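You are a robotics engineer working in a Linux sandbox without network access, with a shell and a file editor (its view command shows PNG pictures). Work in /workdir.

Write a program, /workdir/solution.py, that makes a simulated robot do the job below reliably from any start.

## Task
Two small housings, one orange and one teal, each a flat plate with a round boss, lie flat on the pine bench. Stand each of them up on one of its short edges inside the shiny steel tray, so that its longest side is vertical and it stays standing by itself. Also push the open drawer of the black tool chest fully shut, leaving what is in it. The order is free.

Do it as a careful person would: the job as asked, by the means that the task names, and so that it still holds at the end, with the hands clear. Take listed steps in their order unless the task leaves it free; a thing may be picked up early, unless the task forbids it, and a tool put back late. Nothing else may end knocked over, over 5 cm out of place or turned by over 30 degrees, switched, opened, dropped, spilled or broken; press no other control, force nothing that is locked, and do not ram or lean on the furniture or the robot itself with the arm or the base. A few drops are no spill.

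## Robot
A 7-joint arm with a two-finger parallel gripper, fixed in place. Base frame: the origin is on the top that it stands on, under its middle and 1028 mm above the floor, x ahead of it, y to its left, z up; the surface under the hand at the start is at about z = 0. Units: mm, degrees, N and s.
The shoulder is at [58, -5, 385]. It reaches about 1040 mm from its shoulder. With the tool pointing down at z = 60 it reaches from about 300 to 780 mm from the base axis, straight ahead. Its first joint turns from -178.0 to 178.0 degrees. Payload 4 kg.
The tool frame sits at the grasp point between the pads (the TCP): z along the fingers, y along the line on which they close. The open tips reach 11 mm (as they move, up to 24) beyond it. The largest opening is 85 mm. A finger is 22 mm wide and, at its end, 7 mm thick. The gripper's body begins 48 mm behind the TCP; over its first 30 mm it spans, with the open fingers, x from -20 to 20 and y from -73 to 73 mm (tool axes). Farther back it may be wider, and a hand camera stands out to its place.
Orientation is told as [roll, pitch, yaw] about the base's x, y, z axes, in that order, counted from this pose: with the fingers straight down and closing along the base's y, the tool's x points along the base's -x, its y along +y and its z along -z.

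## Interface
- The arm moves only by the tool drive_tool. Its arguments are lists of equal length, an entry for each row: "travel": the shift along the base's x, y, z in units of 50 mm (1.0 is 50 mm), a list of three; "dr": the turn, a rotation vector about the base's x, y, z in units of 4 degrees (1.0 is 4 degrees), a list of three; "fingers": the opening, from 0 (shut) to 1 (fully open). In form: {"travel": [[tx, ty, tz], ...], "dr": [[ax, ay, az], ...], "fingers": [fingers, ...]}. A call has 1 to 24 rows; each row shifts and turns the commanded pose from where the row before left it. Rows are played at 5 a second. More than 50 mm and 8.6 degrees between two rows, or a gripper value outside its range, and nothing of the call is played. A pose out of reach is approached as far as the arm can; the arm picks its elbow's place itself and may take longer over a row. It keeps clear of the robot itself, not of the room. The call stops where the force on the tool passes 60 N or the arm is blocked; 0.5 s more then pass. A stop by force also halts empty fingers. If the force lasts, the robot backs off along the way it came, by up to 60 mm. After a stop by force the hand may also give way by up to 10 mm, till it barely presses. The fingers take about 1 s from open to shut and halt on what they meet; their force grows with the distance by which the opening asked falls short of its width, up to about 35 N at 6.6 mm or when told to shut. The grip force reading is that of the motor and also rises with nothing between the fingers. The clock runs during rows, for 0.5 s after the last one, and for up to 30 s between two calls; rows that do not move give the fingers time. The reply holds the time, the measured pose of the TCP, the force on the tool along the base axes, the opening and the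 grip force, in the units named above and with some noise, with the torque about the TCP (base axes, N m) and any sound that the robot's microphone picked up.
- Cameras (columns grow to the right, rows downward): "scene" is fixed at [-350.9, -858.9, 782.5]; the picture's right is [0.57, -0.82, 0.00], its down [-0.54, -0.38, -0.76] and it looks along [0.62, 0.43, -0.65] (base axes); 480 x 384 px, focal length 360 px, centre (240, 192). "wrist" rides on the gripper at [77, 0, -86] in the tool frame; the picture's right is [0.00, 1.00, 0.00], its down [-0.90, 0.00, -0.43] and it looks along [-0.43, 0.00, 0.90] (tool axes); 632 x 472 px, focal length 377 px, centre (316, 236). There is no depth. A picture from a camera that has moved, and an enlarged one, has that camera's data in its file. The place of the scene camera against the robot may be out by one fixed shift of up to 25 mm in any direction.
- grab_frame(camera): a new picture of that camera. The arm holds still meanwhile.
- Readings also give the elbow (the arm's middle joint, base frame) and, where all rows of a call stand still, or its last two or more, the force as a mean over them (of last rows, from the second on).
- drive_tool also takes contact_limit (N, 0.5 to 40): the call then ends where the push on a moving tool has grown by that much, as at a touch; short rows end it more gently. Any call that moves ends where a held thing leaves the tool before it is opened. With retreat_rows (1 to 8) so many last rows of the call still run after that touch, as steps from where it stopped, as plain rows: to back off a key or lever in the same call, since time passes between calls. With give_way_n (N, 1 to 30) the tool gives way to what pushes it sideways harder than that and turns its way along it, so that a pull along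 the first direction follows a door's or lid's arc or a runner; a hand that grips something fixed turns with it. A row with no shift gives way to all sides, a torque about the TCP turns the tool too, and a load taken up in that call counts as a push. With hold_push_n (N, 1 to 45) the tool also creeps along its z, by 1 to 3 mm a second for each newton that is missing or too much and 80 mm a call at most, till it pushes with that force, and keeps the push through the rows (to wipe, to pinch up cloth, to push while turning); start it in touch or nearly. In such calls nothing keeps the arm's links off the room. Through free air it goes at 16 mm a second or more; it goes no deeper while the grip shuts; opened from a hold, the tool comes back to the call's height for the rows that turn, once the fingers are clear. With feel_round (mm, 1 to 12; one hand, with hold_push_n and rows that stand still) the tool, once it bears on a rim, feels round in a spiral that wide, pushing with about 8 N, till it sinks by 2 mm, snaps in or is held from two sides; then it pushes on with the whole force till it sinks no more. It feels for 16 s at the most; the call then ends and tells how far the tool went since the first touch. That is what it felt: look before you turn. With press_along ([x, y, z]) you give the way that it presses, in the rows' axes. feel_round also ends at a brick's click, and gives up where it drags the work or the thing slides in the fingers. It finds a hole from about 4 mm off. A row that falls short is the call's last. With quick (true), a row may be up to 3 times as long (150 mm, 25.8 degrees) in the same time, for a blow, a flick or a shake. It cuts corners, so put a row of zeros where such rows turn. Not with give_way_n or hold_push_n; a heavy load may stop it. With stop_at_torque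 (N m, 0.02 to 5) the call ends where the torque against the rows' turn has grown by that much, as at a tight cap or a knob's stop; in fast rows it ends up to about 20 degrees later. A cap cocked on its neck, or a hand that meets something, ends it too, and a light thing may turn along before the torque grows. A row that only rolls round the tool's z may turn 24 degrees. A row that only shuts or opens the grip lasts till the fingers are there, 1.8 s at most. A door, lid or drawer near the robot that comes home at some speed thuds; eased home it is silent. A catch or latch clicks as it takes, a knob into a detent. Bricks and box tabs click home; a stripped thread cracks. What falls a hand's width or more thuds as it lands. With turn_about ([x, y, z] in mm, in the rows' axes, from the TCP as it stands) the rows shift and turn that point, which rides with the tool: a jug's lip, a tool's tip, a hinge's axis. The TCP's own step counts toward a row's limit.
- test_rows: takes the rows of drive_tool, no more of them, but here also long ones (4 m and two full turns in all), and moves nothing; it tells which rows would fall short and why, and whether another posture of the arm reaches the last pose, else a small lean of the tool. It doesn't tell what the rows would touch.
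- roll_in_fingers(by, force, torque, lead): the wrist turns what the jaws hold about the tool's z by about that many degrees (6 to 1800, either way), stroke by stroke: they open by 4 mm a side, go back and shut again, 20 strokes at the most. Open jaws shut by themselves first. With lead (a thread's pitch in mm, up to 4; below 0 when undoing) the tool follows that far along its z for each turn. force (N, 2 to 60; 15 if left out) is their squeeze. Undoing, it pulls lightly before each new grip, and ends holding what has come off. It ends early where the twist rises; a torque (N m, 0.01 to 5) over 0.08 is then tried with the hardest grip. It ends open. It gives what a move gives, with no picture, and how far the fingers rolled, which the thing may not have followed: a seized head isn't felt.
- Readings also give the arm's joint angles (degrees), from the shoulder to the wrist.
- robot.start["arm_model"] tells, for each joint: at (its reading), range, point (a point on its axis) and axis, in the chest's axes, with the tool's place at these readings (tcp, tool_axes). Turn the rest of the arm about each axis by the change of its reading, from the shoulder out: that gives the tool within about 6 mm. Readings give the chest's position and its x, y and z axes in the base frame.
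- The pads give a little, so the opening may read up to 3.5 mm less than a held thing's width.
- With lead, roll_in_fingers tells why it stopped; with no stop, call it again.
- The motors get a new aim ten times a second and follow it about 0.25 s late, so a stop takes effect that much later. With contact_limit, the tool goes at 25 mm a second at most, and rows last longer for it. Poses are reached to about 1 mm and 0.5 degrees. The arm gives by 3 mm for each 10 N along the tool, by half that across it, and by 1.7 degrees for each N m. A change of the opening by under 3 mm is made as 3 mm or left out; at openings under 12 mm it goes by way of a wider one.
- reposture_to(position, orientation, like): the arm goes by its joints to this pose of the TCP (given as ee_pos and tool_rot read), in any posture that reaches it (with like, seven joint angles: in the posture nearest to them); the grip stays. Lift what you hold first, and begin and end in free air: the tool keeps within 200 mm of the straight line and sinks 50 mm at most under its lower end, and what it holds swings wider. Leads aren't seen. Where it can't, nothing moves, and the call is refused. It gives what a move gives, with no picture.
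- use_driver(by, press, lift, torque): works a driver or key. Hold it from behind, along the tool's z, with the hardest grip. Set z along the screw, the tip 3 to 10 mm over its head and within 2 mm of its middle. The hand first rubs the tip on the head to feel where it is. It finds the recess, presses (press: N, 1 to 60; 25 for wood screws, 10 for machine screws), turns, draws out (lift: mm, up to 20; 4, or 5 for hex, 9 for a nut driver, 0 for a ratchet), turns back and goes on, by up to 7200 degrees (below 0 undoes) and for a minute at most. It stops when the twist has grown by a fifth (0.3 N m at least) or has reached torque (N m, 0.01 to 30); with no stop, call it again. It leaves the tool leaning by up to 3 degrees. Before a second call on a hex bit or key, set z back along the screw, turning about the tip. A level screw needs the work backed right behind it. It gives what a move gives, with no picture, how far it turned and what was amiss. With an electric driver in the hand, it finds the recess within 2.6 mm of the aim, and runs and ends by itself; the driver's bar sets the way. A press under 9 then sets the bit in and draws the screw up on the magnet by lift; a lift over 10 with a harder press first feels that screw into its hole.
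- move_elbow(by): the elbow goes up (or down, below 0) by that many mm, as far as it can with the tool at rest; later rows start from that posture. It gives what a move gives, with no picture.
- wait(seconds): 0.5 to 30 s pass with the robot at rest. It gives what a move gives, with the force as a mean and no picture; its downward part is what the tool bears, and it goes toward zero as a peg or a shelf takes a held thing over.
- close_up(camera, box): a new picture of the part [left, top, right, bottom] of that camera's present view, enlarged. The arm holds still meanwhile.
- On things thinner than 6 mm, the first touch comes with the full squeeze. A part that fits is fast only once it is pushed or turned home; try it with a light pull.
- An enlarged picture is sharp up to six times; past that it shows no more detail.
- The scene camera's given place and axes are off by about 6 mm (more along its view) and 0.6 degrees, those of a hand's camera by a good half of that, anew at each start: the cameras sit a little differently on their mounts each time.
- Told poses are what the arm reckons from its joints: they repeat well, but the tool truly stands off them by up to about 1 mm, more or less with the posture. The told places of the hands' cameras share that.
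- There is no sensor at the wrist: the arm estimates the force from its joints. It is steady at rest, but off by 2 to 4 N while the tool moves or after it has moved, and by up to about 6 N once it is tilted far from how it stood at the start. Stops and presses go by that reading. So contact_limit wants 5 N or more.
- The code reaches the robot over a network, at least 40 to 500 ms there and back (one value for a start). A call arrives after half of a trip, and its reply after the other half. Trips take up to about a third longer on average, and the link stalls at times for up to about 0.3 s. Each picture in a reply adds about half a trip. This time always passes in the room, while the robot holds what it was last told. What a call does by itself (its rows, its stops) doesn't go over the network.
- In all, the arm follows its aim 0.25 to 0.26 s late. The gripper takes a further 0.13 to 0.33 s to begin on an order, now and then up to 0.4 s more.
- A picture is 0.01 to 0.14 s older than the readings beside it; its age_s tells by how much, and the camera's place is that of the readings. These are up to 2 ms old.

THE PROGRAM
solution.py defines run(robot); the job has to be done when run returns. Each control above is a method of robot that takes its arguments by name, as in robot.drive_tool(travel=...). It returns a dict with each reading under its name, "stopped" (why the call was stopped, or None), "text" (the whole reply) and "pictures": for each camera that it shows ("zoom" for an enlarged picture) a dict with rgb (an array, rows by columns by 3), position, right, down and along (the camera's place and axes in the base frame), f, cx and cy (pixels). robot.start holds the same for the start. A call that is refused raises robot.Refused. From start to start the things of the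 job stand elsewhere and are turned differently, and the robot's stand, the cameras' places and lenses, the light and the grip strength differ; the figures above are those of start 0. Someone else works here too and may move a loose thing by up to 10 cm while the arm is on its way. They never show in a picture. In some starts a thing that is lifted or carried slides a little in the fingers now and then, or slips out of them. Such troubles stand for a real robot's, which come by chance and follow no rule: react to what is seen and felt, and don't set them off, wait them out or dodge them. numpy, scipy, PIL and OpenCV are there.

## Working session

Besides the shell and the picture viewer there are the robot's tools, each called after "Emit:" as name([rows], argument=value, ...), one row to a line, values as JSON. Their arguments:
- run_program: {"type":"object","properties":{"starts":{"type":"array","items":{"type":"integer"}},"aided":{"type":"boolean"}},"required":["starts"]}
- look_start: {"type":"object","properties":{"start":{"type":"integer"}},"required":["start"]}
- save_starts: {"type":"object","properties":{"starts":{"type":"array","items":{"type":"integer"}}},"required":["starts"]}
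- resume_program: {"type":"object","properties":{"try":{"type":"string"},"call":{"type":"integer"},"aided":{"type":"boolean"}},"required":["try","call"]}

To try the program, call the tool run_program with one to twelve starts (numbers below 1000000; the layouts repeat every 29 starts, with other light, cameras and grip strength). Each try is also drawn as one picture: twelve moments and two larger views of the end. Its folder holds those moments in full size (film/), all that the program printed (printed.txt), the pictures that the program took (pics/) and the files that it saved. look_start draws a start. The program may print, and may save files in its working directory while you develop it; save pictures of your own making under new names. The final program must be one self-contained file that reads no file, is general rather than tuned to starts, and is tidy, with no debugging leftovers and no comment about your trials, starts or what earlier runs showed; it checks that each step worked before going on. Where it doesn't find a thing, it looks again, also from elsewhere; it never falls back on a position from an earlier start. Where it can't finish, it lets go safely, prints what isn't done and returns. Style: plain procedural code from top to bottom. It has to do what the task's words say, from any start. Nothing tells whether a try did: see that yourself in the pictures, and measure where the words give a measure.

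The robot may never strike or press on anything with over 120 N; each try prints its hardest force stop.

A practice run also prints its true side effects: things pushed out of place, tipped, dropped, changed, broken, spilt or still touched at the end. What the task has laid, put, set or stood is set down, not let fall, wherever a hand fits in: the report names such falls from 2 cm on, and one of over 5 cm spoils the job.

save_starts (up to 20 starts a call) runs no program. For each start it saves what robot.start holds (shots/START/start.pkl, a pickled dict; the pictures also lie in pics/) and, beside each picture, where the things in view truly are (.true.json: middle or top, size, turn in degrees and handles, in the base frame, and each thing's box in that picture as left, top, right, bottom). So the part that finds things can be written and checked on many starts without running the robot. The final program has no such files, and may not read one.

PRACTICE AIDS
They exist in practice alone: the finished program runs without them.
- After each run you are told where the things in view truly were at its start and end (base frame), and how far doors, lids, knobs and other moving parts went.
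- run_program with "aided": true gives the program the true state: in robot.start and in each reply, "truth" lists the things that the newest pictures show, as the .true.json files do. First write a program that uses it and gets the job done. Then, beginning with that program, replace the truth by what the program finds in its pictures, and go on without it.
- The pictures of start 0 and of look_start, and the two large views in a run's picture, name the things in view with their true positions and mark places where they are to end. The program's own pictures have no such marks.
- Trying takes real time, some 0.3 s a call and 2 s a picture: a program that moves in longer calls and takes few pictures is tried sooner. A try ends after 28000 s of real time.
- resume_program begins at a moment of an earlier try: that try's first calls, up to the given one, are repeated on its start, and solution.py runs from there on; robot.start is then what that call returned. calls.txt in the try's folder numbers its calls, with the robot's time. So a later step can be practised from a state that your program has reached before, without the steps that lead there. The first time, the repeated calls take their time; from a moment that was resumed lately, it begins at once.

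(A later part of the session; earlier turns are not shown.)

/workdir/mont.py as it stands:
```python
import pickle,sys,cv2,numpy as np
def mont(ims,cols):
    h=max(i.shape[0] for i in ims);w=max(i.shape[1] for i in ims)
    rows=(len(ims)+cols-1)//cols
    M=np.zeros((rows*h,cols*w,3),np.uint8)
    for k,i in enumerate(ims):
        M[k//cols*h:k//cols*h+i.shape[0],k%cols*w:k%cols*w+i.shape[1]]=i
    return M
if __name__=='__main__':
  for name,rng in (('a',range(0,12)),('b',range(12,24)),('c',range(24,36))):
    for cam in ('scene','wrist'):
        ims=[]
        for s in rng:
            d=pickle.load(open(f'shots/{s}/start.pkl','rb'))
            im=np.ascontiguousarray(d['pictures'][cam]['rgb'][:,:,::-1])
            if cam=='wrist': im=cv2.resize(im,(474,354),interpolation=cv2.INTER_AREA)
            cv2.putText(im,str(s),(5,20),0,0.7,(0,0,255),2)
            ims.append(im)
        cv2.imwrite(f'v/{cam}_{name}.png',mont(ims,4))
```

View /workdir/v/scene_a.png

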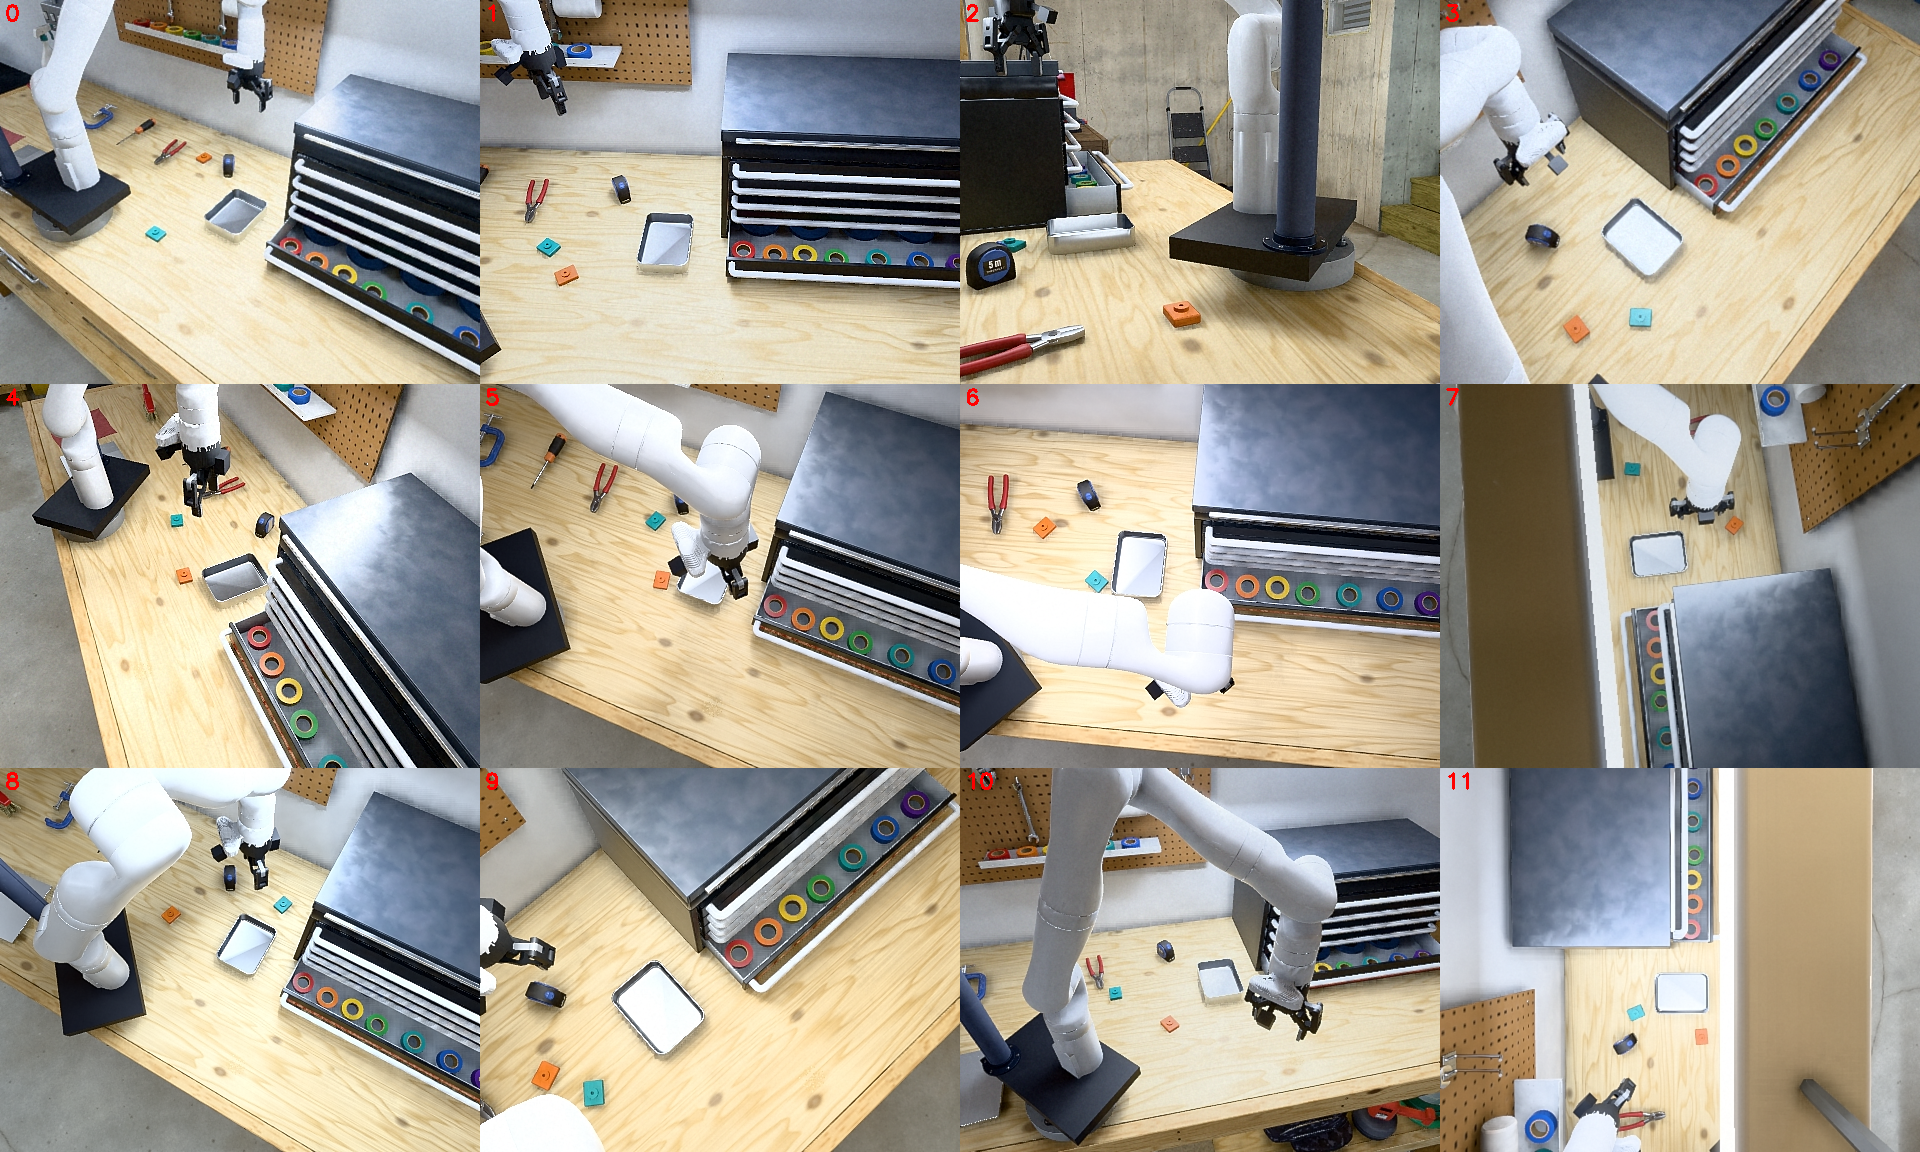

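View /workdir/v/wrist_a.png

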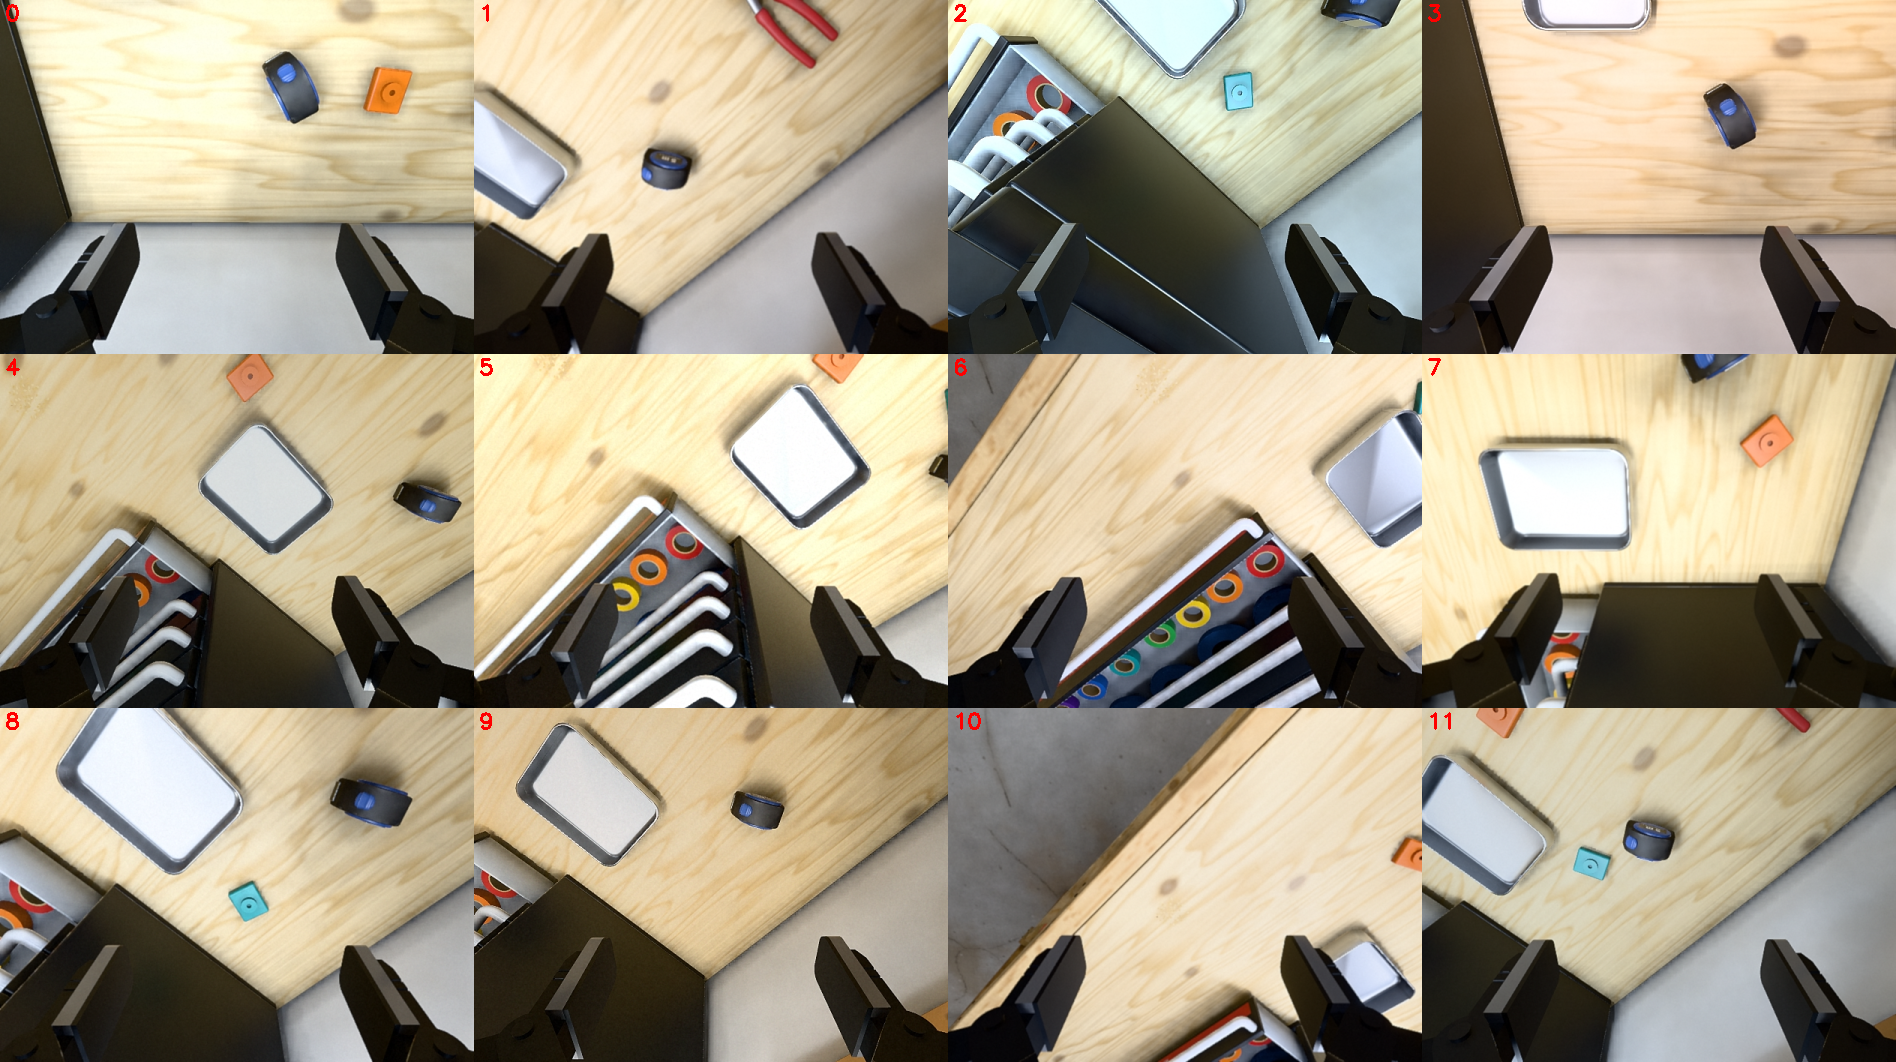

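View /workdir/v/scene_b.png

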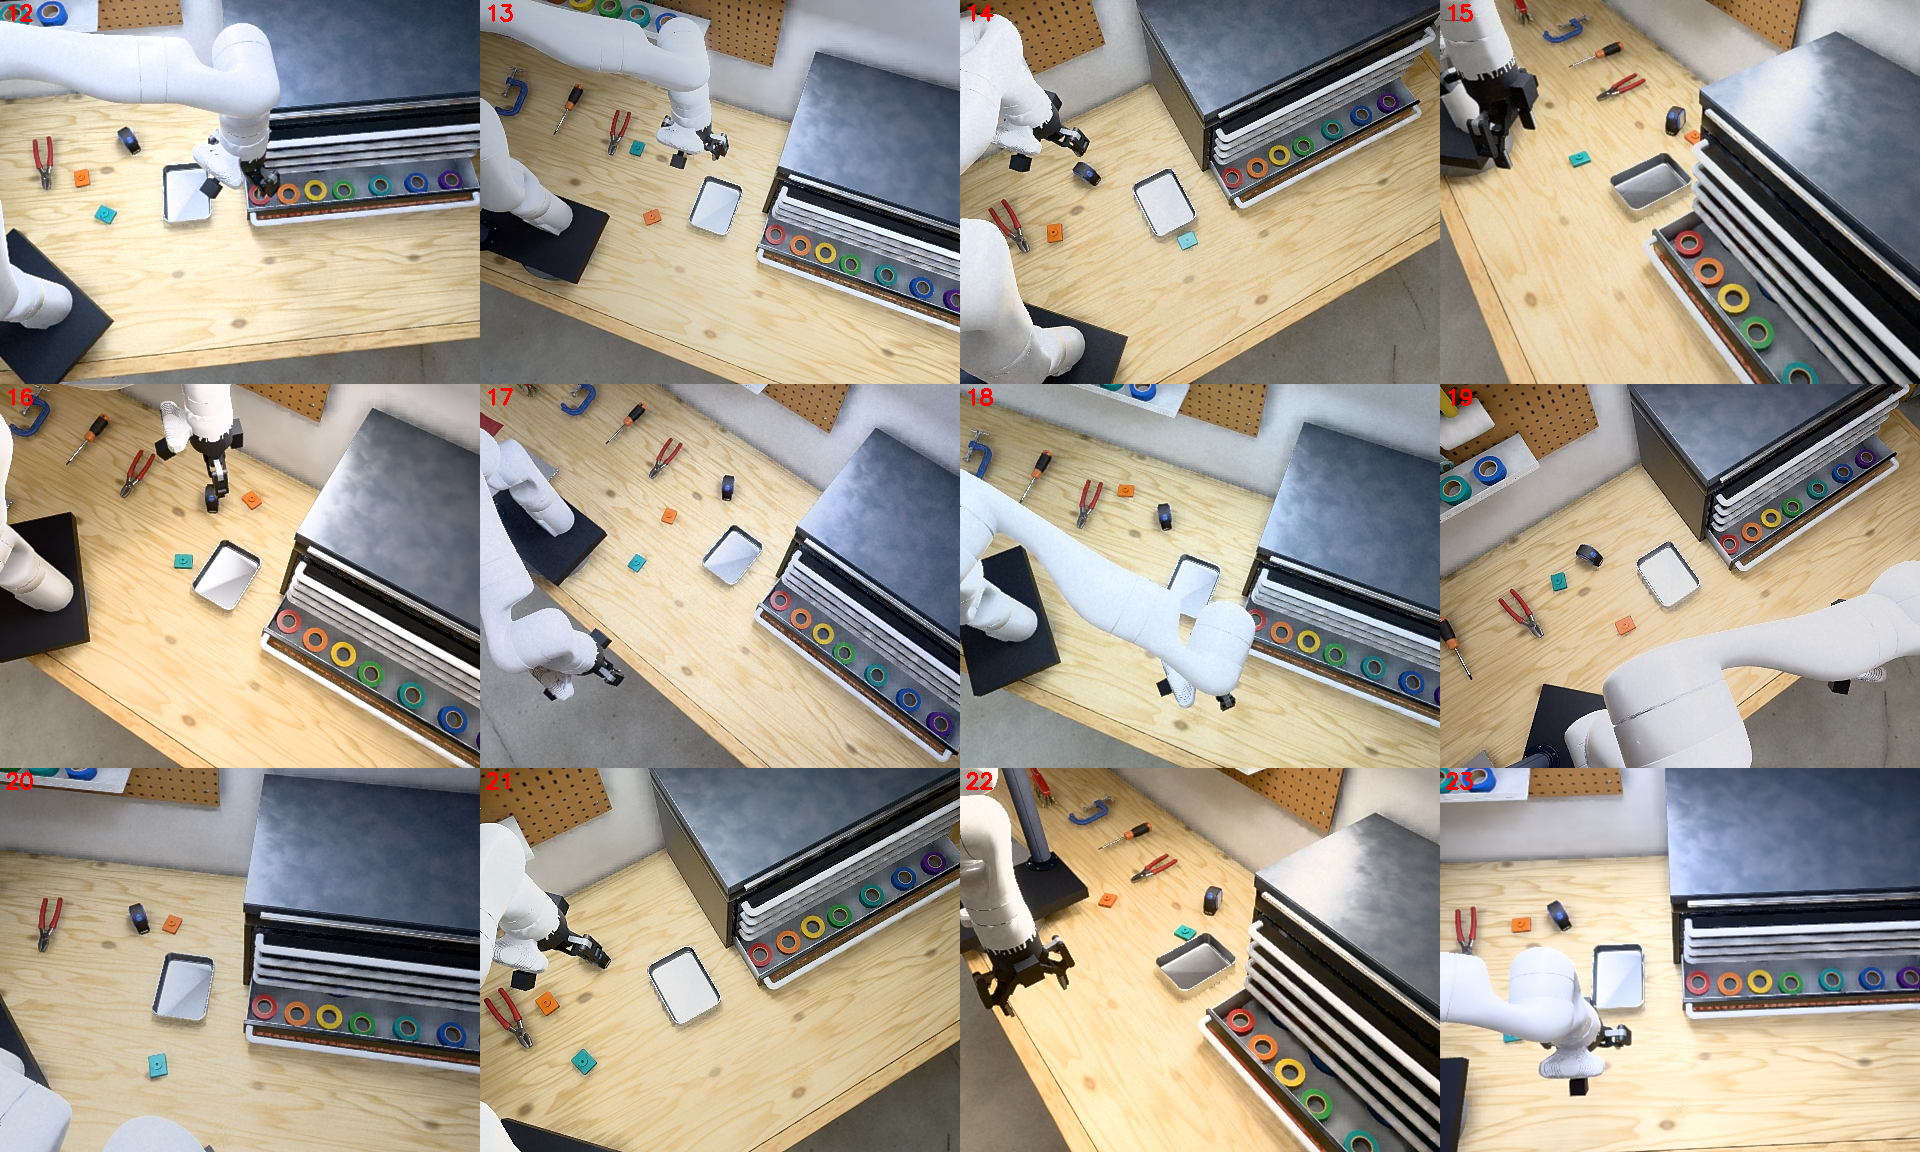

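View /workdir/v/scene_c.png

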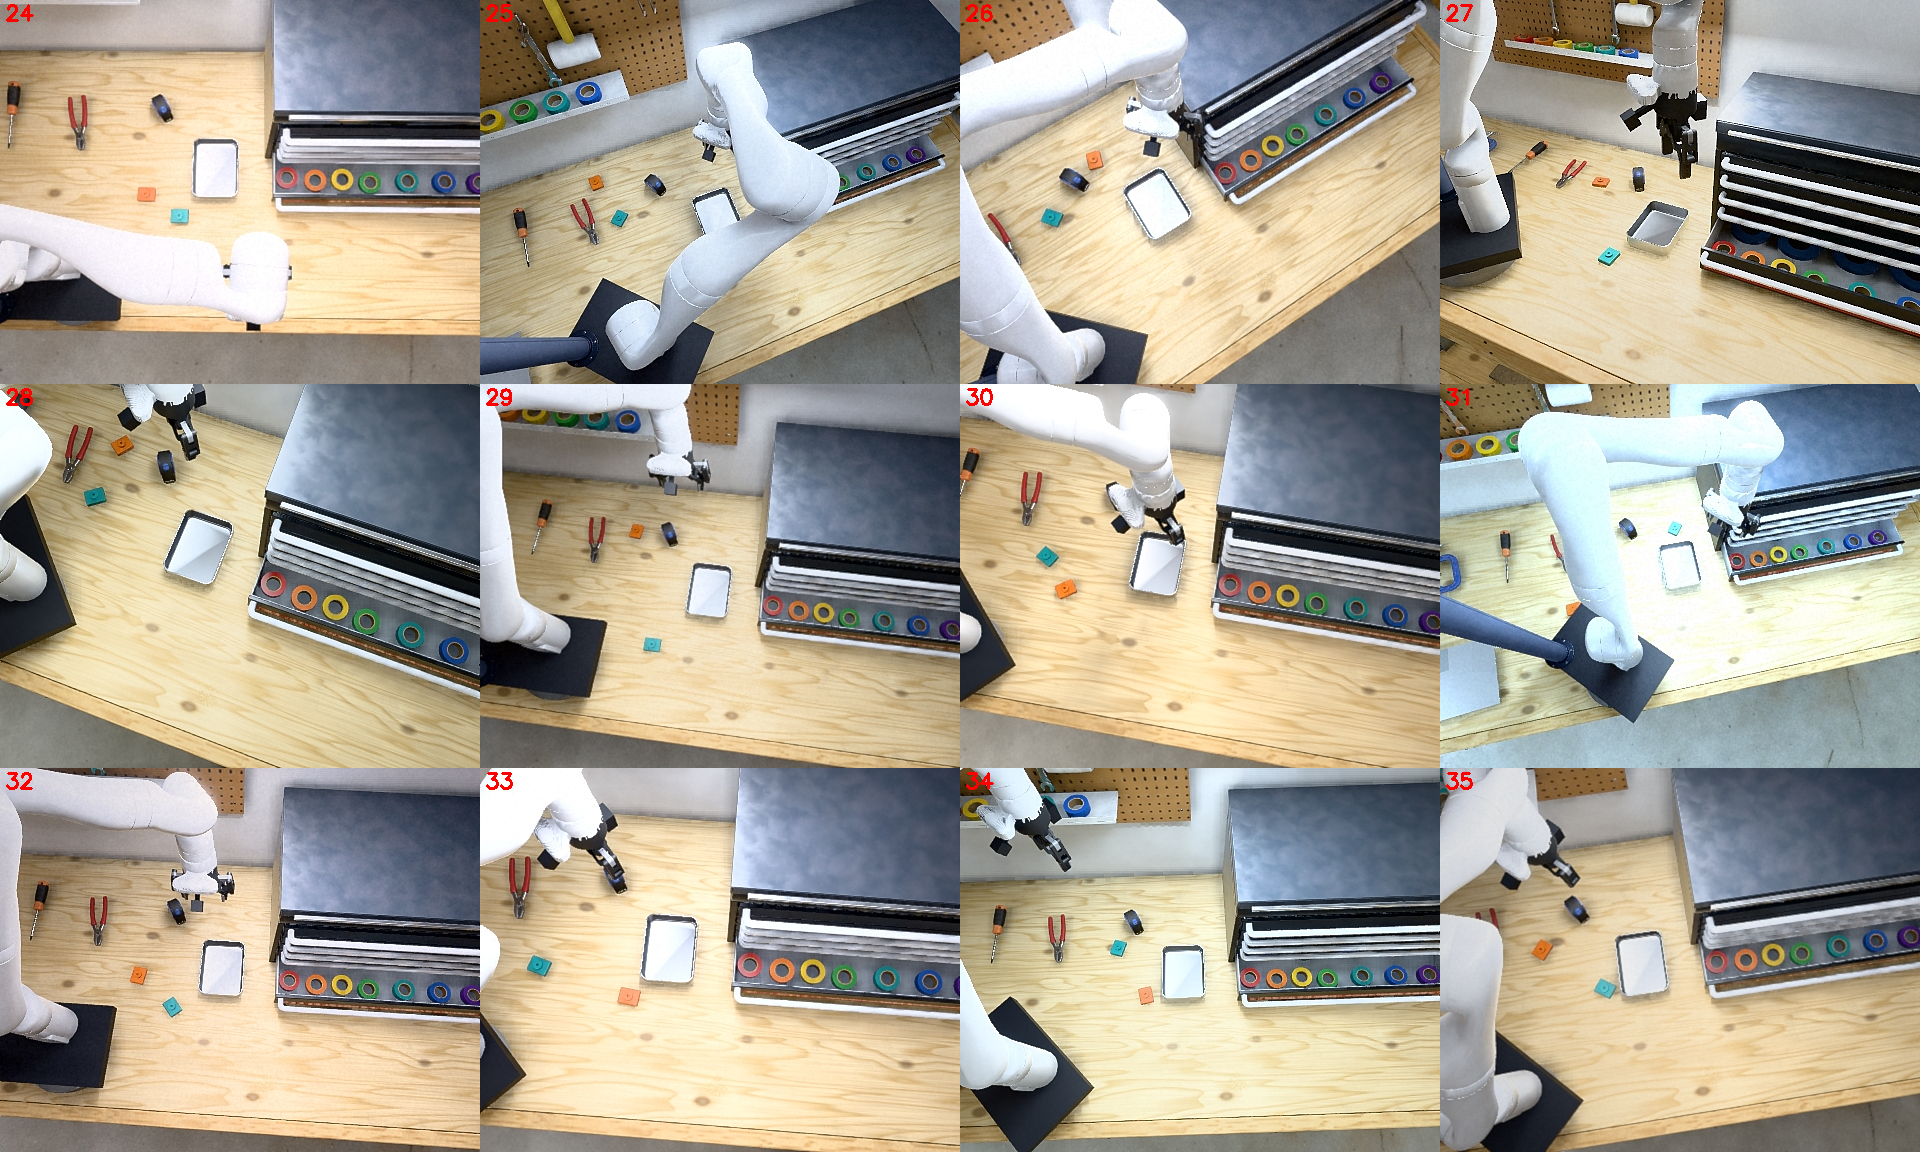

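```bash
cd /workdir; cat > lib0.py <<'E'
import numpy as np, pickle
from scipy.spatial.transform import Rotation as Rot
R0=np.diag([-1.,1.,-1.])
def pose(r):
    return np.array(r['ee_pos'],float), Rot.from_euler('xyz',r['tool_rot'],degrees=True).as_matrix()@R0
def ori(yaw,tilt=0):
    return Rot.from_euler('z',yaw,degrees=True).as_matrix()@Rot.from_euler('y',tilt,degrees=True).as_matrix()@R0
S={}
def go(robot,p,R=None,f=1.0,step=35,astep=8,**kw):
    p0,Rc=pose(S['r'])
    if R is None: R=Rc
    d=np.array(p,float)-p0; w=Rot.from_matrix(R@Rc.T).as_rotvec(degrees=True)
    n=max(1,int(np.ceil(max(np.linalg.norm(d)/step,np.linalg.norm(w)/astep))))
    k=n
    while k>0:
        m=min(k,24);k-=m
        r=robot.drive_tool(travel=[list(d/n/50)]*m,dr=[list(w/n/4)]*m,fingers=[f]*m,**kw)
        S['r']=r
        if r['stopped']: break
    print('go',np.round(p,1),'->',r['ee_pos'],r['tool_rot'],r['joint angles'],r['stopped'],r['width'],r['ft_force'],r['t'],list(r['pictures']))
    return r
LOG=[]
def keep(name,r,cam):
    LOG.append(dict(name=name,pic=r['pictures'][cam],pose=pose(S['r']),width=S['r']['width'],q=S['r']['joint angles'],truth=r.get('truth')))
def dump():
    pickle.dump(LOG,open('log.pkl','wb'))
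def proj(c,P):
    d=np.asarray(P,float)-c['position']
    z=d@c['along']
    return np.stack([c['cx']+c['f']*(d@c['right'])/z,c['cy']+c['f']*(d@c['down'])/z],-1)
E
cat lib0.py > solution.py; cat >> solution.py <<'E'
def run(robot):
    S['r']=robot.start
    sc=robot.start['pictures']['scene']
    P=[330,330,240]
    r=go(robot,[400,200,330])
    print(r['text'])
    r=go(robot,P)
    az=np.degrees(np.arctan2(P[1]-sc['position'][1],P[0]-sc['position'][0]))
    for k,(dy,f) in enumerate([(90,1),(90,0.5),(180,0.5),(180,1),(180,0),(135,0.5)]):
        go(robot,P,ori(az+dy),f)
        go(robot,P,ori(az+dy),f,step=1)
        S['r']=robot.wait(seconds=1)
        u,v=proj(sc,np.array(P)+[0,0,100])
        z=robot.close_up(camera='scene',box=[int(max(0,u-125)),int(max(0,v-100)),int(max(0,u-125))+250,int(max(0,v-100))+200])
        if k==0: print(z['text'])
        keep(f'hand{k}',z,'zoom')
        z=robot.grab_frame(camera='wrist'); keep(f'w{k}',z,'wrist')
    dump()
E
```

```text
(no output)
```

Emit:
run_program(starts=[2], aided=true)

```text
start 2: the program ran to its end; ended at 30 s after 32 calls; force stops 0; side effects: none; picture: runs/003_start2/film.png
truly, at the start (base frame, mm): orange printed housing middle [78.0, 260.0, 10.0], turned 140.0 degrees; teal printed housing middle [529.0, 144.0, 10.0], turned -171.0 degrees; tool chest tape drawer middle [752.0, -280.0, 38.0], slid to 120.0 (shut 0.0, open 242.0); screw tray middle [410.0, 43.0, 20.0], turned -135.0 degrees; red tape roll middle [531.0, -119.0, 30.0], turned -43.0 degrees; tape measure middle [424.0, 283.0, 33.0], turned -105.0 degrees; tool chest lid middle [877.0, -155.0, 362.0], turned to -0.0 degrees (shut 0.0, open 80.0); orange tape roll middle [582.0, -180.0, 30.0],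 turned -46.0 degrees; tool chest socket drawer middle [841.0, -191.0, 254.0], slid to 0.0 (shut 0.0, open 242.0); tool chest wrench drawer middle [841.0, -191.0, 204.0], slid to 0.0 (shut 0.0, open 242.0); tool chest bit drawer middle [841.0, -191.0, 154.0], slid to 0.0 (shut 0.0, open 242.0)
truly, at the end (base frame, mm): orange printed housing middle [78.0, 260.0, 10.0], turned 140.0 degrees; teal printed housing middle [529.0, 144.0, 10.0], turned -171.0 degrees; tool chest tape drawer middle [752.0, -280.0, 38.0], slid to 120.0 (shut 0.0, open 242.0); tape measure middle [424.0, 283.0, 33.0], turned -105.0 degrees; pliers middle [212.0, 435.0, 8.0], turned -125.0 degrees; screw tray middle [410.0, 43.0, 20.0], turned -135.0 degrees; cross screwdriver middle [92.0, 587.0, 15.0], turned -135.0 degrees
truly, parts that move: tool chest tape drawer slides from 0 (shut) to 242 (open) mm: 120 at the start, 120 to 120 on the way, 120 at the end; tool chest lid turns from 0 (shut) to 80 (open) degrees: -0 at the start, -0 to -0 on the way, -0 at the end; tool chest socket drawer slides from 0 (shut) to 242 (open) mm: 0 at the start, 0 to 0 on the way, 0 at the end; tool chest wrench drawer slides from 0 (shut) to 242 (open) mm: 0 at the start, 0 to 0 on the way, 0 at the end; tool chest bit drawer slides from 0 (shut) to 242 (open) mm: 0 at the start, 0 to 0 on the way, 0 at the end
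go [400 200 330] -> [399.6, 199.6, 330.1] [-0.2, -0.2, 0.2] [-9.8, 26.4, -57.5, 100.9, 24.4, 66.2, 125.2] None 85.2 [1.1, 1.0, -0.5] 1.8 []
t: 1.8
ee_pos: [399.6, 199.6, 330.1]
tool_rot: [-0.2, -0.2, 0.2]
ft_force: [1.1, 1.0, -0.5]
moment: [0.02, 0.11, 0.03]
width: 85.2
gripper_force: 0.0
joint angles: [-9.8, 26.4, -57.5, 100.9, 24.4, 66.2, 125.2]
elbow: [237.9, -39.0, 764.0]
joints allow a turn about the tool's z of: [330.0, -90.0]
chest position: [-0.2, -0.0, 384.9]
chest axes: [[1.0, 0.0, 0.0], [0.0, 1.0, 0.0], [0.0, 0.0, 1.0]]
go [330 330 240] -> [330.3, 330.4, 240.0] [-0.1, 0.0, 0.2] [18.8, 36.6, -48.6, 103.3, 33.0, 55.5, 98.9] None 85.2 [0.5, 0.1, 0.6] 3.5 []
go [330 330 240] -> [329.8, 329.3, 240.0] [0.3, -0.1, 47.7] [12.5, 42.3, -61.0, 103.4, 42.2, 60.5, 138.1] None 85.2 [-0.1, 1.6, 0.1] 5.3 []
go [330 330 240] -> [329.9, 330.7, 240.4] [-0.2, 0.1, 47.6] [13.2, 42.3, -60.6, 103.0, 42.3, 61.0, 137.8] None 85.2 [-0.1, 1.4, 0.5] 6.1 []
1.92 times; it has an f, cx and cy of its own
go [330 330 240] -> [329.8, 329.3, 239.5] [0.3, -0.1, 47.6] [12.5, 42.3, -60.9, 103.5, 42.3, 60.3, 137.9] None 42.9 [-0.3, 2.0, 0.0] 9.3 []
go [330 330 240] -> [330.3, 330.4, 240.3] [-0.2, 0.1, 47.6] [13.1, 42.3, -60.6, 103.0, 42.3, 60.9, 137.8] None 42.9 [-0.6, 2.4, 0.4] 10.1 []
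go [330 330 240] -> [329.6, 330.7, 239.9] [0.0, 0.0, 116.0] [14.8, 88.9, -118.6, 103.3, 81.6, 117.5, 175.6] None 42.9 [1.2, 1.6, -1.1] 14.9 []
go [330 330 240] -> [328.1, 330.1, 239.7] [0.0, 0.1, 116.0] [14.8, 88.8, -118.5, 103.5, 81.5, 117.4, 175.3] None 42.9 [1.8, 1.5, -0.8] 15.7 []
go [330 330 240] -> [327.4, 329.8, 240.3] [-0.4, 0.1, 116.4] [14.8, 88.6, -118.5, 104.0, 81.5, 117.3, 175.3] None 85.2 [1.8, 1.9, -0.7] 19.0 []
go [330 330 240] -> [326.3, 329.1, 240.1] [-0.4, 0.1, 116.9] [14.8, 88.6, -118.5, 104.2, 81.4, 117.3, 175.5] None 85.2 [1.7, 1.7, 0.1] 19.8 []
go [330 330 240] -> [325.3, 329.0, 239.8] [-0.4, 0.1, 116.9] [14.9, 88.6, -118.4, 104.3, 81.3, 117.1, 175.4] None 0.9 [1.7, 1.9, -0.4] 23.1 []
go [330 330 240] -> [324.5, 328.8, 239.7] [-0.7, 0.1, 117.2] [14.9, 88.5, -118.3, 104.8, 81.4, 117.0, 175.4] None 0.0 [2.3, 1.7, -1.2] 23.9 []
go [330 330 240] -> [330.1, 330.3, 240.7] [0.1, 0.1, 92.7] [9.5, 77.1, -104.5, 102.9, 73.7, 100.8, 157.1] None 42.9 [1.7, 1.8, -0.9] 27.3 []
go [330 330 240] -> [329.9, 330.3, 239.5] [0.1, 0.1, 92.7] [9.5, 77.2, -104.4, 102.9, 73.8, 100.8, 157.1] None 42.9 [1.7, 1.9, -1.1] 28.1 []
```

```bash
cd /workdir; ls runs/003_start2 runs/003_start2/pics; cat runs/003_start2/calls.txt | head; cat > t1.py <<'E'
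import pickle,cv2,numpy as np
from mont import mont
from lib0 import *
L=pickle.load(open('runs/003_start2/log.pkl','rb'))
ims=[cv2.resize(np.ascontiguousarray(l['pic']['rgb'][:,:,::-1]),None,fx=1.3,fy=1.3,interpolation=cv2.INTER_CUBIC) for l in L if l['name'].startswith('hand')]
cv2.imwrite('v/a.png',mont(ims,3))
for l in L:
    if l['name'][0]=='w':
        p,R=l['pose'];c=l['pic']
        print(R.T@(c['position']-p),R.T@c['right'],R.T@c['along'])
E
python3 t1.py
```

```text
runs/003_start2:
calls.txt
film
film.png
log.pkl
pics
printed.txt
solution.py

runs/003_start2/pics:
000_scene.json
000_scene.png
000_wrist.json
000_wrist.png
007_zoom.json
007_zoom.png
008_wrist.json
008_wrist.png
013_zoom.json
013_zoom.png
014_wrist.json
014_wrist.png
019_zoom.json
019_zoom.png
020_wrist.json
020_wrist.png
024_zoom.json
024_zoom.png
025_wrist.json
025_wrist.png
030_zoom.json
030_zoom.png
031_wrist.json
031_wrist.png
036_zoom.json
036_zoom.png
037_wrist.json
037_wrist.png
1 1.8 s drive_tool
2 3.5 s drive_tool
3 5.3 s drive_tool
4 6.1 s drive_tool
5 7.7 s wait
6 7.8 s close_up
7 7.9 s grab_frame
8 9.3 s drive_tool
9 10.1 s drive_tool
10 11.7 s wait
[ 76.94441827  -0.14255323 -86.76586988] [ 6.66635862e-04  9.99991889e-01 -1.08946259e-03] [-0.42902546  0.00129696  0.90325356]
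[ 76.88357795  -0.35802267 -86.8652247 ] [ 6.66810395e-04  9.99991540e-01 -1.18946182e-03] [-0.42945535  0.00141828  0.90305239]
[ 77.12082131  -0.0884134  -86.56553069] [ 8.76059967e-04  1.00002682e+00 -9.98472508e-04] [-0.43131636  0.00132097  0.90214859]
[ 77.16093912  -0.33233102 -86.46524753] [-3.99521751e-04  1.00004245e+00 -1.58228430e-03] [-0.43114625  0.00119379  0.90226254]
[ 7.69757985e+01 -2.73537294e-02 -8.65719105e+01] [ 0.00115502  0.99996107 -0.00191464] [-0.43091858  0.00219662  0.90238979]
[ 7.67503869e+01 -7.24990048e-03 -8.65663217e+01] [-7.42290543e-04  9.99962006e-01 -1.85604180e-03] [-0.43023279  0.00138816  0.90275428]
```

View /workdir/v/a.png

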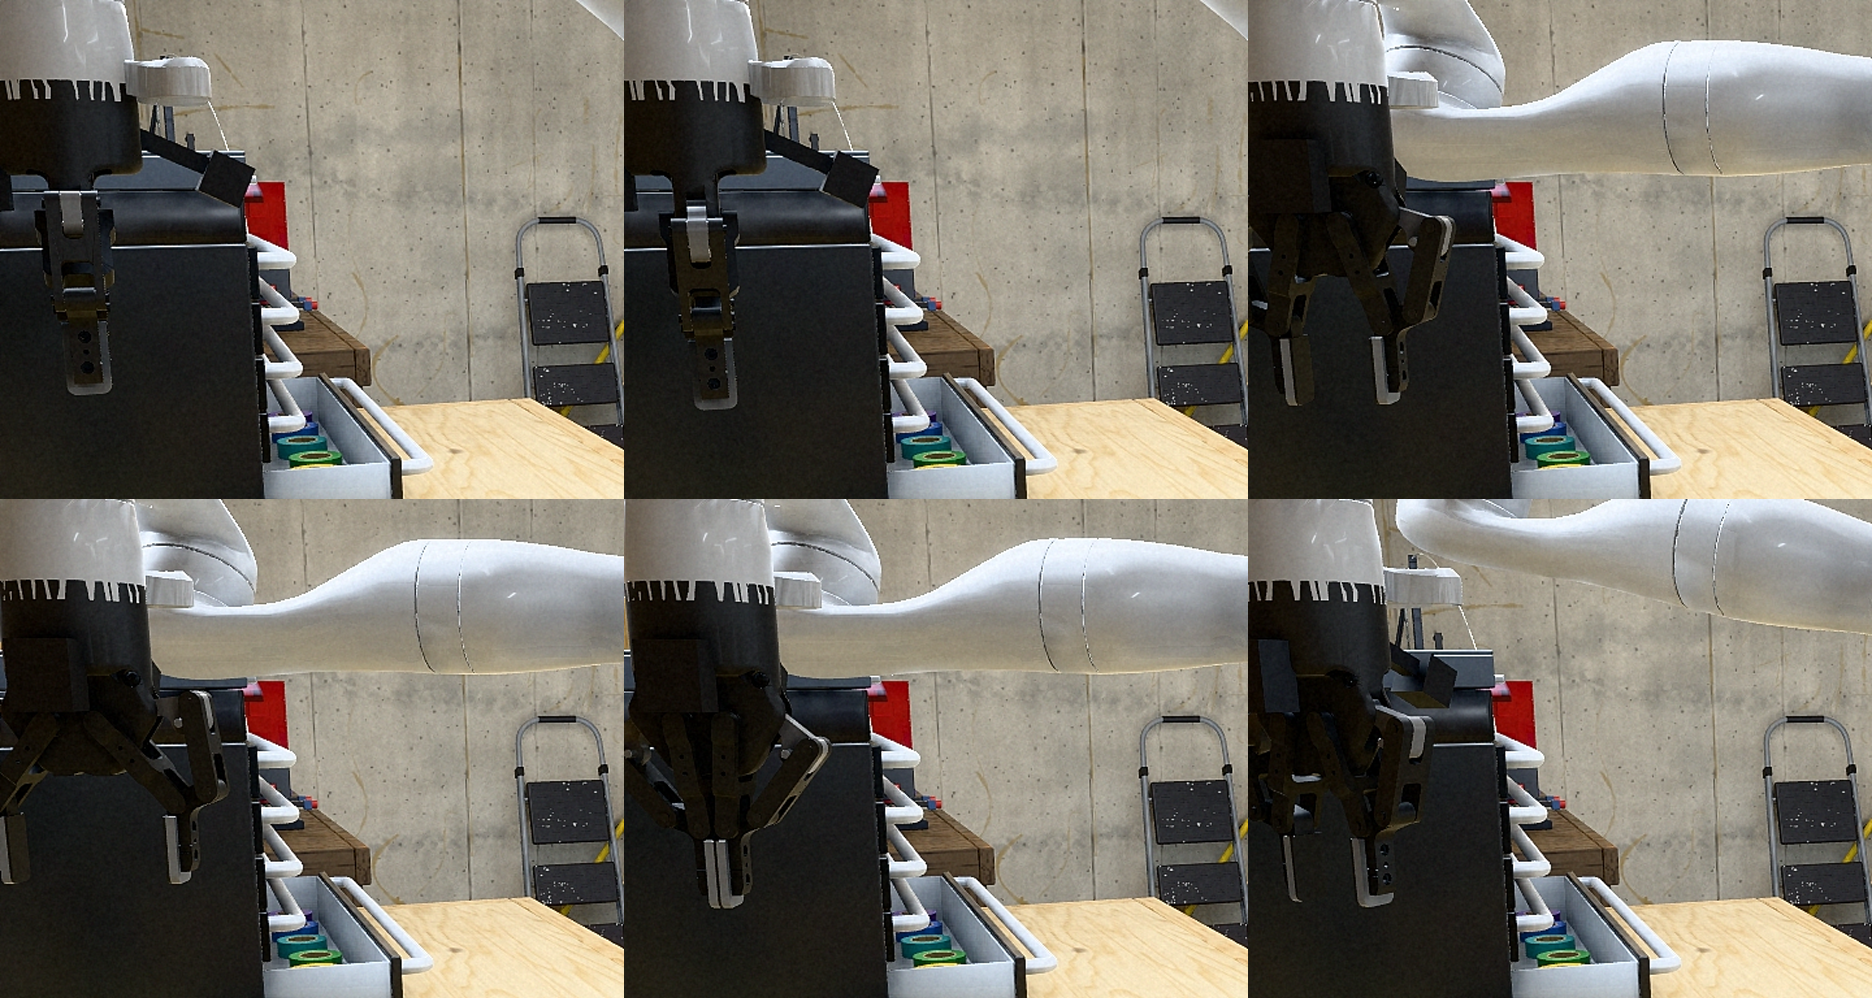

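```bash
cd /workdir; cat >> lib0.py <<'E'
ARM={}
def arm_init(st):
    m=st['arm_model']; A=np.array(st['chest axes']).T; c=np.array(st['chest position'])
    ARM.update(at=np.array(m['at']),pt=np.array(m['point'])@A.T+c,ax=np.array(m['axis'])@A.T,rng=np.array(m['range']))
    ARM['ax']/=np.linalg.norm(ARM['ax'],axis=1)[:,None]
    ARM['p'],ARM['R']=pose(st)
def fk(q):
    R=np.eye(3);t=np.zeros(3);pts=[];axs=[]
    Rs=Rot.from_rotvec(ARM['ax']*np.radians(np.array(q)-ARM['at'])[:,None]).as_matrix()
    for i in range(7):
        pts.append(R@ARM['pt'][i]+t);axs.append(R@ARM['ax'][i])
        t=t+R@(ARM['pt'][i]-Rs[i]@ARM['pt'][i]);R=R@Rs[i]
    return R@ARM['p']+t,R@ARM['R'],np.array(pts),np.array(axs)
def jac(p,pts,axs):
    return np.vstack([np.cross(axs,p-pts).T/300,axs.T])
def ik(p,R,q,null=None,it=60):
    q=np.array(q,float)
    for _ in range(it):
        pc,Rc,pts,axs=fk(q)
        e=np.r_[(p-pc)/300,Rot.from_matrix(R@Rc.T).as_rotvec()]
        J=jac(pc,pts,axs)
        Ji=J.T@np.linalg.inv(J@J.T+1e-4*np.eye(6))
        dq=np.degrees(Ji@e)
        if null is not None:
            dq+=(np.eye(7)-Ji@J)@(-q*null)
        q+=dq*min(1,20/np.abs(dq).max())
    return q,np.linalg.norm(e)
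def rpy(R): return list(Rot.from_matrix(R@R0.T).as_euler('xyz',degrees=True))
def repos(robot,p,R,j7=None):
    p=np.array(p,float)
    az=np.degrees(np.arctan2(p[1],p[0]-60))
    q,e=ik(p,R,[az,30,0,90,0,60,0],null=np.array([0,0,.5,0,0,0,0]))
    q=(q+180)%360-180
    r=robot.reposture_to(position=list(p),orientation=rpy(R),like=list(q))
    S['r']=r
    print('rep',np.round(q,1),'->',r['joint angles'],r['ee_pos'],r['tool_rot'],r['t'],r['stopped'],r['ft_force'])
    return r
E
cat > t1.py <<'E'
import pickle,cv2,numpy as np
from lib0 import *
st=pickle.load(open('shots/2/start.pkl','rb'));arm_init(st)
print(st['joint angles'])
L=pickle.load(open('runs/003_start2/log.pkl','rb'))
for l in L[::2]:
    p,R,_,_=fk(l['q']);print(p-l['pose'][0],Rot.from_matrix(R@l['pose'][1].T).as_rotvec(degrees=True))
q=np.array(st['joint angles']);p0,Ra=pose(st)
for p1,Rb in (([400,200,330],Ra),([330,330,240],Ra),([330,330,240],ori(47.6))):
    for s in np.linspace(0,1,30):
        q,e=ik(p0+(np.array(p1)-p0)*s,Rot.from_rotvec(Rot.from_matrix(Rb@Ra.T).as_rotvec()*s).as_matrix()@Ra,q,it=3)
    print(np.round(q,1));p0=np.array(p1);Ra=Rb
sc=st['pictures']['scene']
for u in (150,170,190):
  for d in (700,800,900):
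    print(u,d,sc['position']+d*(sc['along']+(u-240)/sc['f']*sc['right']+(130-192)/sc['f']*sc['down']))
for P in ([330,0,300],[330,50,300]):
  for y in (0,45,90,135,180,225,270):
    print(y,np.round(ik(np.array(P),ori(y),[0,30,0,90,0,60,0],null=np.array([0,0,.5,0,0,0,0]))[0],1))
E
python3 t1.py
```

```text
[-22.7, 36.6, -54.1, 81.7, 29.7, 76.7, 147.4]
[-0.09427784  0.23733755  0.04535658] [-0.03469883 -0.01221441 -0.00651765]
[0.6571828  0.70379852 0.34475222] [ 0.0649272  -0.09977613 -0.05752085]
[-0.02985065  0.28284447 -0.22128275] [ 0.03751796  0.01495735 -0.05671404]
[-0.0595738   0.29530287  0.15808205] [ 0.0229248  -0.01817958 -0.19608497]
[-0.11494614 -0.24627142 -0.02425166] [-0.09613426  0.00234427 -0.02702897]
[-0.5931239   0.55942036 -0.35620096] [-0.01819805  0.0883609  -0.15496363]
[-10.1  26.6 -57.7 100.8  24.4  66.3 125.3]
[ 18.6  36.6 -48.7 103.5  33.   55.3  98.9]
[ 12.8  42.3 -60.8 103.3  42.4  60.7 137.9]
150 700 [203.38958848 260.81956104 264.47685871]
150 800 [264.01667255 179.06521262 254.54498138]
150 900 [324.64375661  97.3108642  244.61310406]
170 700 [178.85460905 248.54246914 264.47685871]
170 800 [235.97669606 165.03425044 254.54498138]
170 900 [293.09878307  81.52603175 244.61310406]
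190 700 [154.31962963 236.26537723 264.47685871]
190 800 [207.93671958 151.00328826 254.54498138]
190 900 [261.55380952  65.74119929 244.61310406]
0 [  -0.4    3.2    0.   125.2   -0.    51.6 -179.6]
45 [  -0.4    3.3    0.   125.2   -0.    51.6 -134.5]
90 [ -0.4   3.3   0.  125.1  -0.   51.6 -89.6]
135 [ -0.3   3.3   0.  125.1   0.   51.6 -44.7]
180 [ -0.3   3.3  -0.  125.1   0.   51.6   0.3]
225 [ -0.2   3.3  -0.  125.2   0.   51.6  45.2]
270 [ -0.2   3.2  -0.  125.2  -0.   51.6  90.3]
0 [  10.1    3.8    0.   124.5   -0.    51.6 -190.1]
45 [  10.1    3.8    0.   124.5   -0.    51.7 -145. ]
90 [  10.1    3.9    0.   124.5   -0.    51.7 -100.1]
135 [ 10.2   3.9   0.  124.4   0.   51.7 -55.1]
180 [ 10.2   3.9  -0.  124.4   0.   51.7 -10.2]
225 [ 10.3   3.9  -0.  124.5   0.   51.6  34.8]
270 [ 10.2   3.8  -0.  124.5   0.   51.6  79.8]
```

```bash
cd /workdir; cat lib0.py > solution.py; cat >> solution.py <<'E'
def run(robot):
    S['r']=robot.start; arm_init(robot.start)
    sc=robot.start['pictures']['scene']
    P=[315,70,345]
    r=go(robot,[400,70,345])
    az=np.degrees(np.arctan2(P[1]-sc['position'][1],P[0]-sc['position'][0]))
    for k,(dy,f) in enumerate([(0,1),(0,0.6),(0,0),(270,0.5),(180,0.47),(90,0.5)]):
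        repos(robot,P,ori(az+dy))
        S['r']=robot.drive_tool(travel=[[0,0,0]]*6,dr=[[0,0,0]]*6,fingers=[f]*6)
        u,v=proj(sc,np.array(P)+[0,0,80])
        u=int(max(0,u-85));v=int(max(0,v-68))
        z=robot.close_up(camera='scene',box=[u,v,u+170,v+136])
        keep(f'hand{k}',z,'zoom')
        z=robot.grab_frame(camera='wrist'); keep(f'w{k}',z,'wrist')
    dump()
E
```

```text
(no output)
```

Emit:
run_program(starts=[2])

```text
start 2: the program ran to its end; ended at 39 s after 25 calls; force stops 0; side effects: none; picture: runs/004_start2/film.png
truly, at the start (base frame, mm): orange printed housing middle [78.0, 260.0, 10.0], turned 140.0 degrees; teal printed housing middle [529.0, 144.0, 10.0], turned -171.0 degrees; tool chest tape drawer middle [752.0, -280.0, 38.0], slid to 120.0 (shut 0.0, open 242.0); screw tray middle [410.0, 43.0, 20.0], turned -135.0 degrees; red tape roll middle [531.0, -119.0, 30.0], turned -43.0 degrees; tape measure middle [424.0, 283.0, 33.0], turned -105.0 degrees; tool chest lid middle [877.0, -155.0, 362.0], turned to -0.0 degrees (shut 0.0, open 80.0); orange tape roll middle [582.0, -180.0, 30.0], turned -46.0 degrees; tool chest socket drawer middle [841.0, -191.0, 254.0], slid to 0.0 (shut 0.0, open 242.0); tool chest wrench drawer middle [841.0, -191.0, 204.0], slid to 0.0 (shut 0.0, open 242.0); tool chest bit drawer middle [841.0, -191.0, 154.0], slid to 0.0 (shut 0.0, open 242.0)
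truly, at the end (base frame, mm): orange printed housing middle [78.0, 260.0, 10.0], turned 140.0 degrees; screw tray top [410.0, 43.0, 4.0], turned -135.0 degrees; teal printed housing middle [529.0, 144.0, 10.0], turned -171.0 degrees; tool chest tape drawer middle [752.0, -280.0, 38.0], slid to 120.0 (shut 0.0, open 242.0); screw tray middle [410.0, 43.0, 20.0], turned -135.0 degrees; tape measure middle [424.0, 283.0, 33.0], turned -105.0 degrees; red tape roll middle [531.0, -119.0, 30.0], turned -43.0 degrees
truly, parts that move: tool chest tape drawer slides from 0 (shut) to 242 (open) mm: 120 at the start, 120 to 120 on the way, 120 at the end; tool chest lid turns from 0 (shut) to 80 (open) degrees: -0 at the start, -0 to -0 on the way, -0 at the end; tool chest socket drawer slides from 0 (shut) to 242 (open) mm: 0 at the start, 0 to 0 on the way, 0 at the end; tool chest wrench drawer slides from 0 (shut) to 242 (open) mm: 0 at the start, 0 to 0 on the way, 0 at the end; tool chest bit drawer slides from 0 (shut) to 242 (open) mm: 0 at the start, 0 to 0 on the way, 0 at the end
go [400  70 345] -> [399.5, 69.5, 345.1] [0.0, -0.1, 0.2] [-38.0, 19.4, -63.6, 106.9, 19.2, 65.3, 147.7] None 85.2 [1.9, -0.4, 0.1] 1.5 []
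rep [ 15.1  -1.6  -0.  120.2  -0.   61.3 110.1] -> [3.4, -1.2, -11.6, 120.0, 0.0, 61.2, 110.1] [315.0, 69.8, 344.5] [-0.1, -0.2, -54.9] 5.1 None [1.5, 1.3, 0.2]
rep [ 15.1  -1.6  -0.  120.2  -0.   61.3 110.1] -> [3.4, -1.2, -11.6, 120.0, 0.0, 61.2, 110.2] [315.1, 69.8, 344.5] [-0.1, -0.2, -54.9] 8.5 None [1.6, 1.6, 0.1]
rep [ 15.1  -1.6  -0.  120.2  -0.   61.3 110.1] -> [3.3, -1.2, -11.6, 119.9, 0.0, 61.3, 110.2] [314.9, 69.7, 344.8] [-0.1, -0.2, -54.9] 12.5 None [1.3, 2.0, -0.4]
rep [ 15.1  -1.5  -0.  120.2   0.   61.3  20. ] -> [2.0, -1.1, -12.8, 119.8, -0.1, 61.5, 20.5] [314.8, 69.9, 345.2] [0.0, -0.2, -144.8] 20.7 None [0.4, 1.5, 0.3]
rep [ 15.   -1.5   0.  120.2   0.   61.3 -69.9] -> [0.8, -1.3, -13.8, 119.9, -0.4, 61.3, -69.4] [314.9, 70.3, 345.5] [-0.1, 0.0, 125.0] 29.1 None [2.2, 1.3, -1.2]
rep [  14.9   -1.5    0.   120.2   -0.    61.3 -159.8] -> [-0.5, -1.4, -15.3, 120.0, -0.2, 61.1, -159.5] [314.9, 70.3, 345.2] [-0.2, -0.2, 35.2] 36.5 None [0.3, 0.8, -0.8]
```

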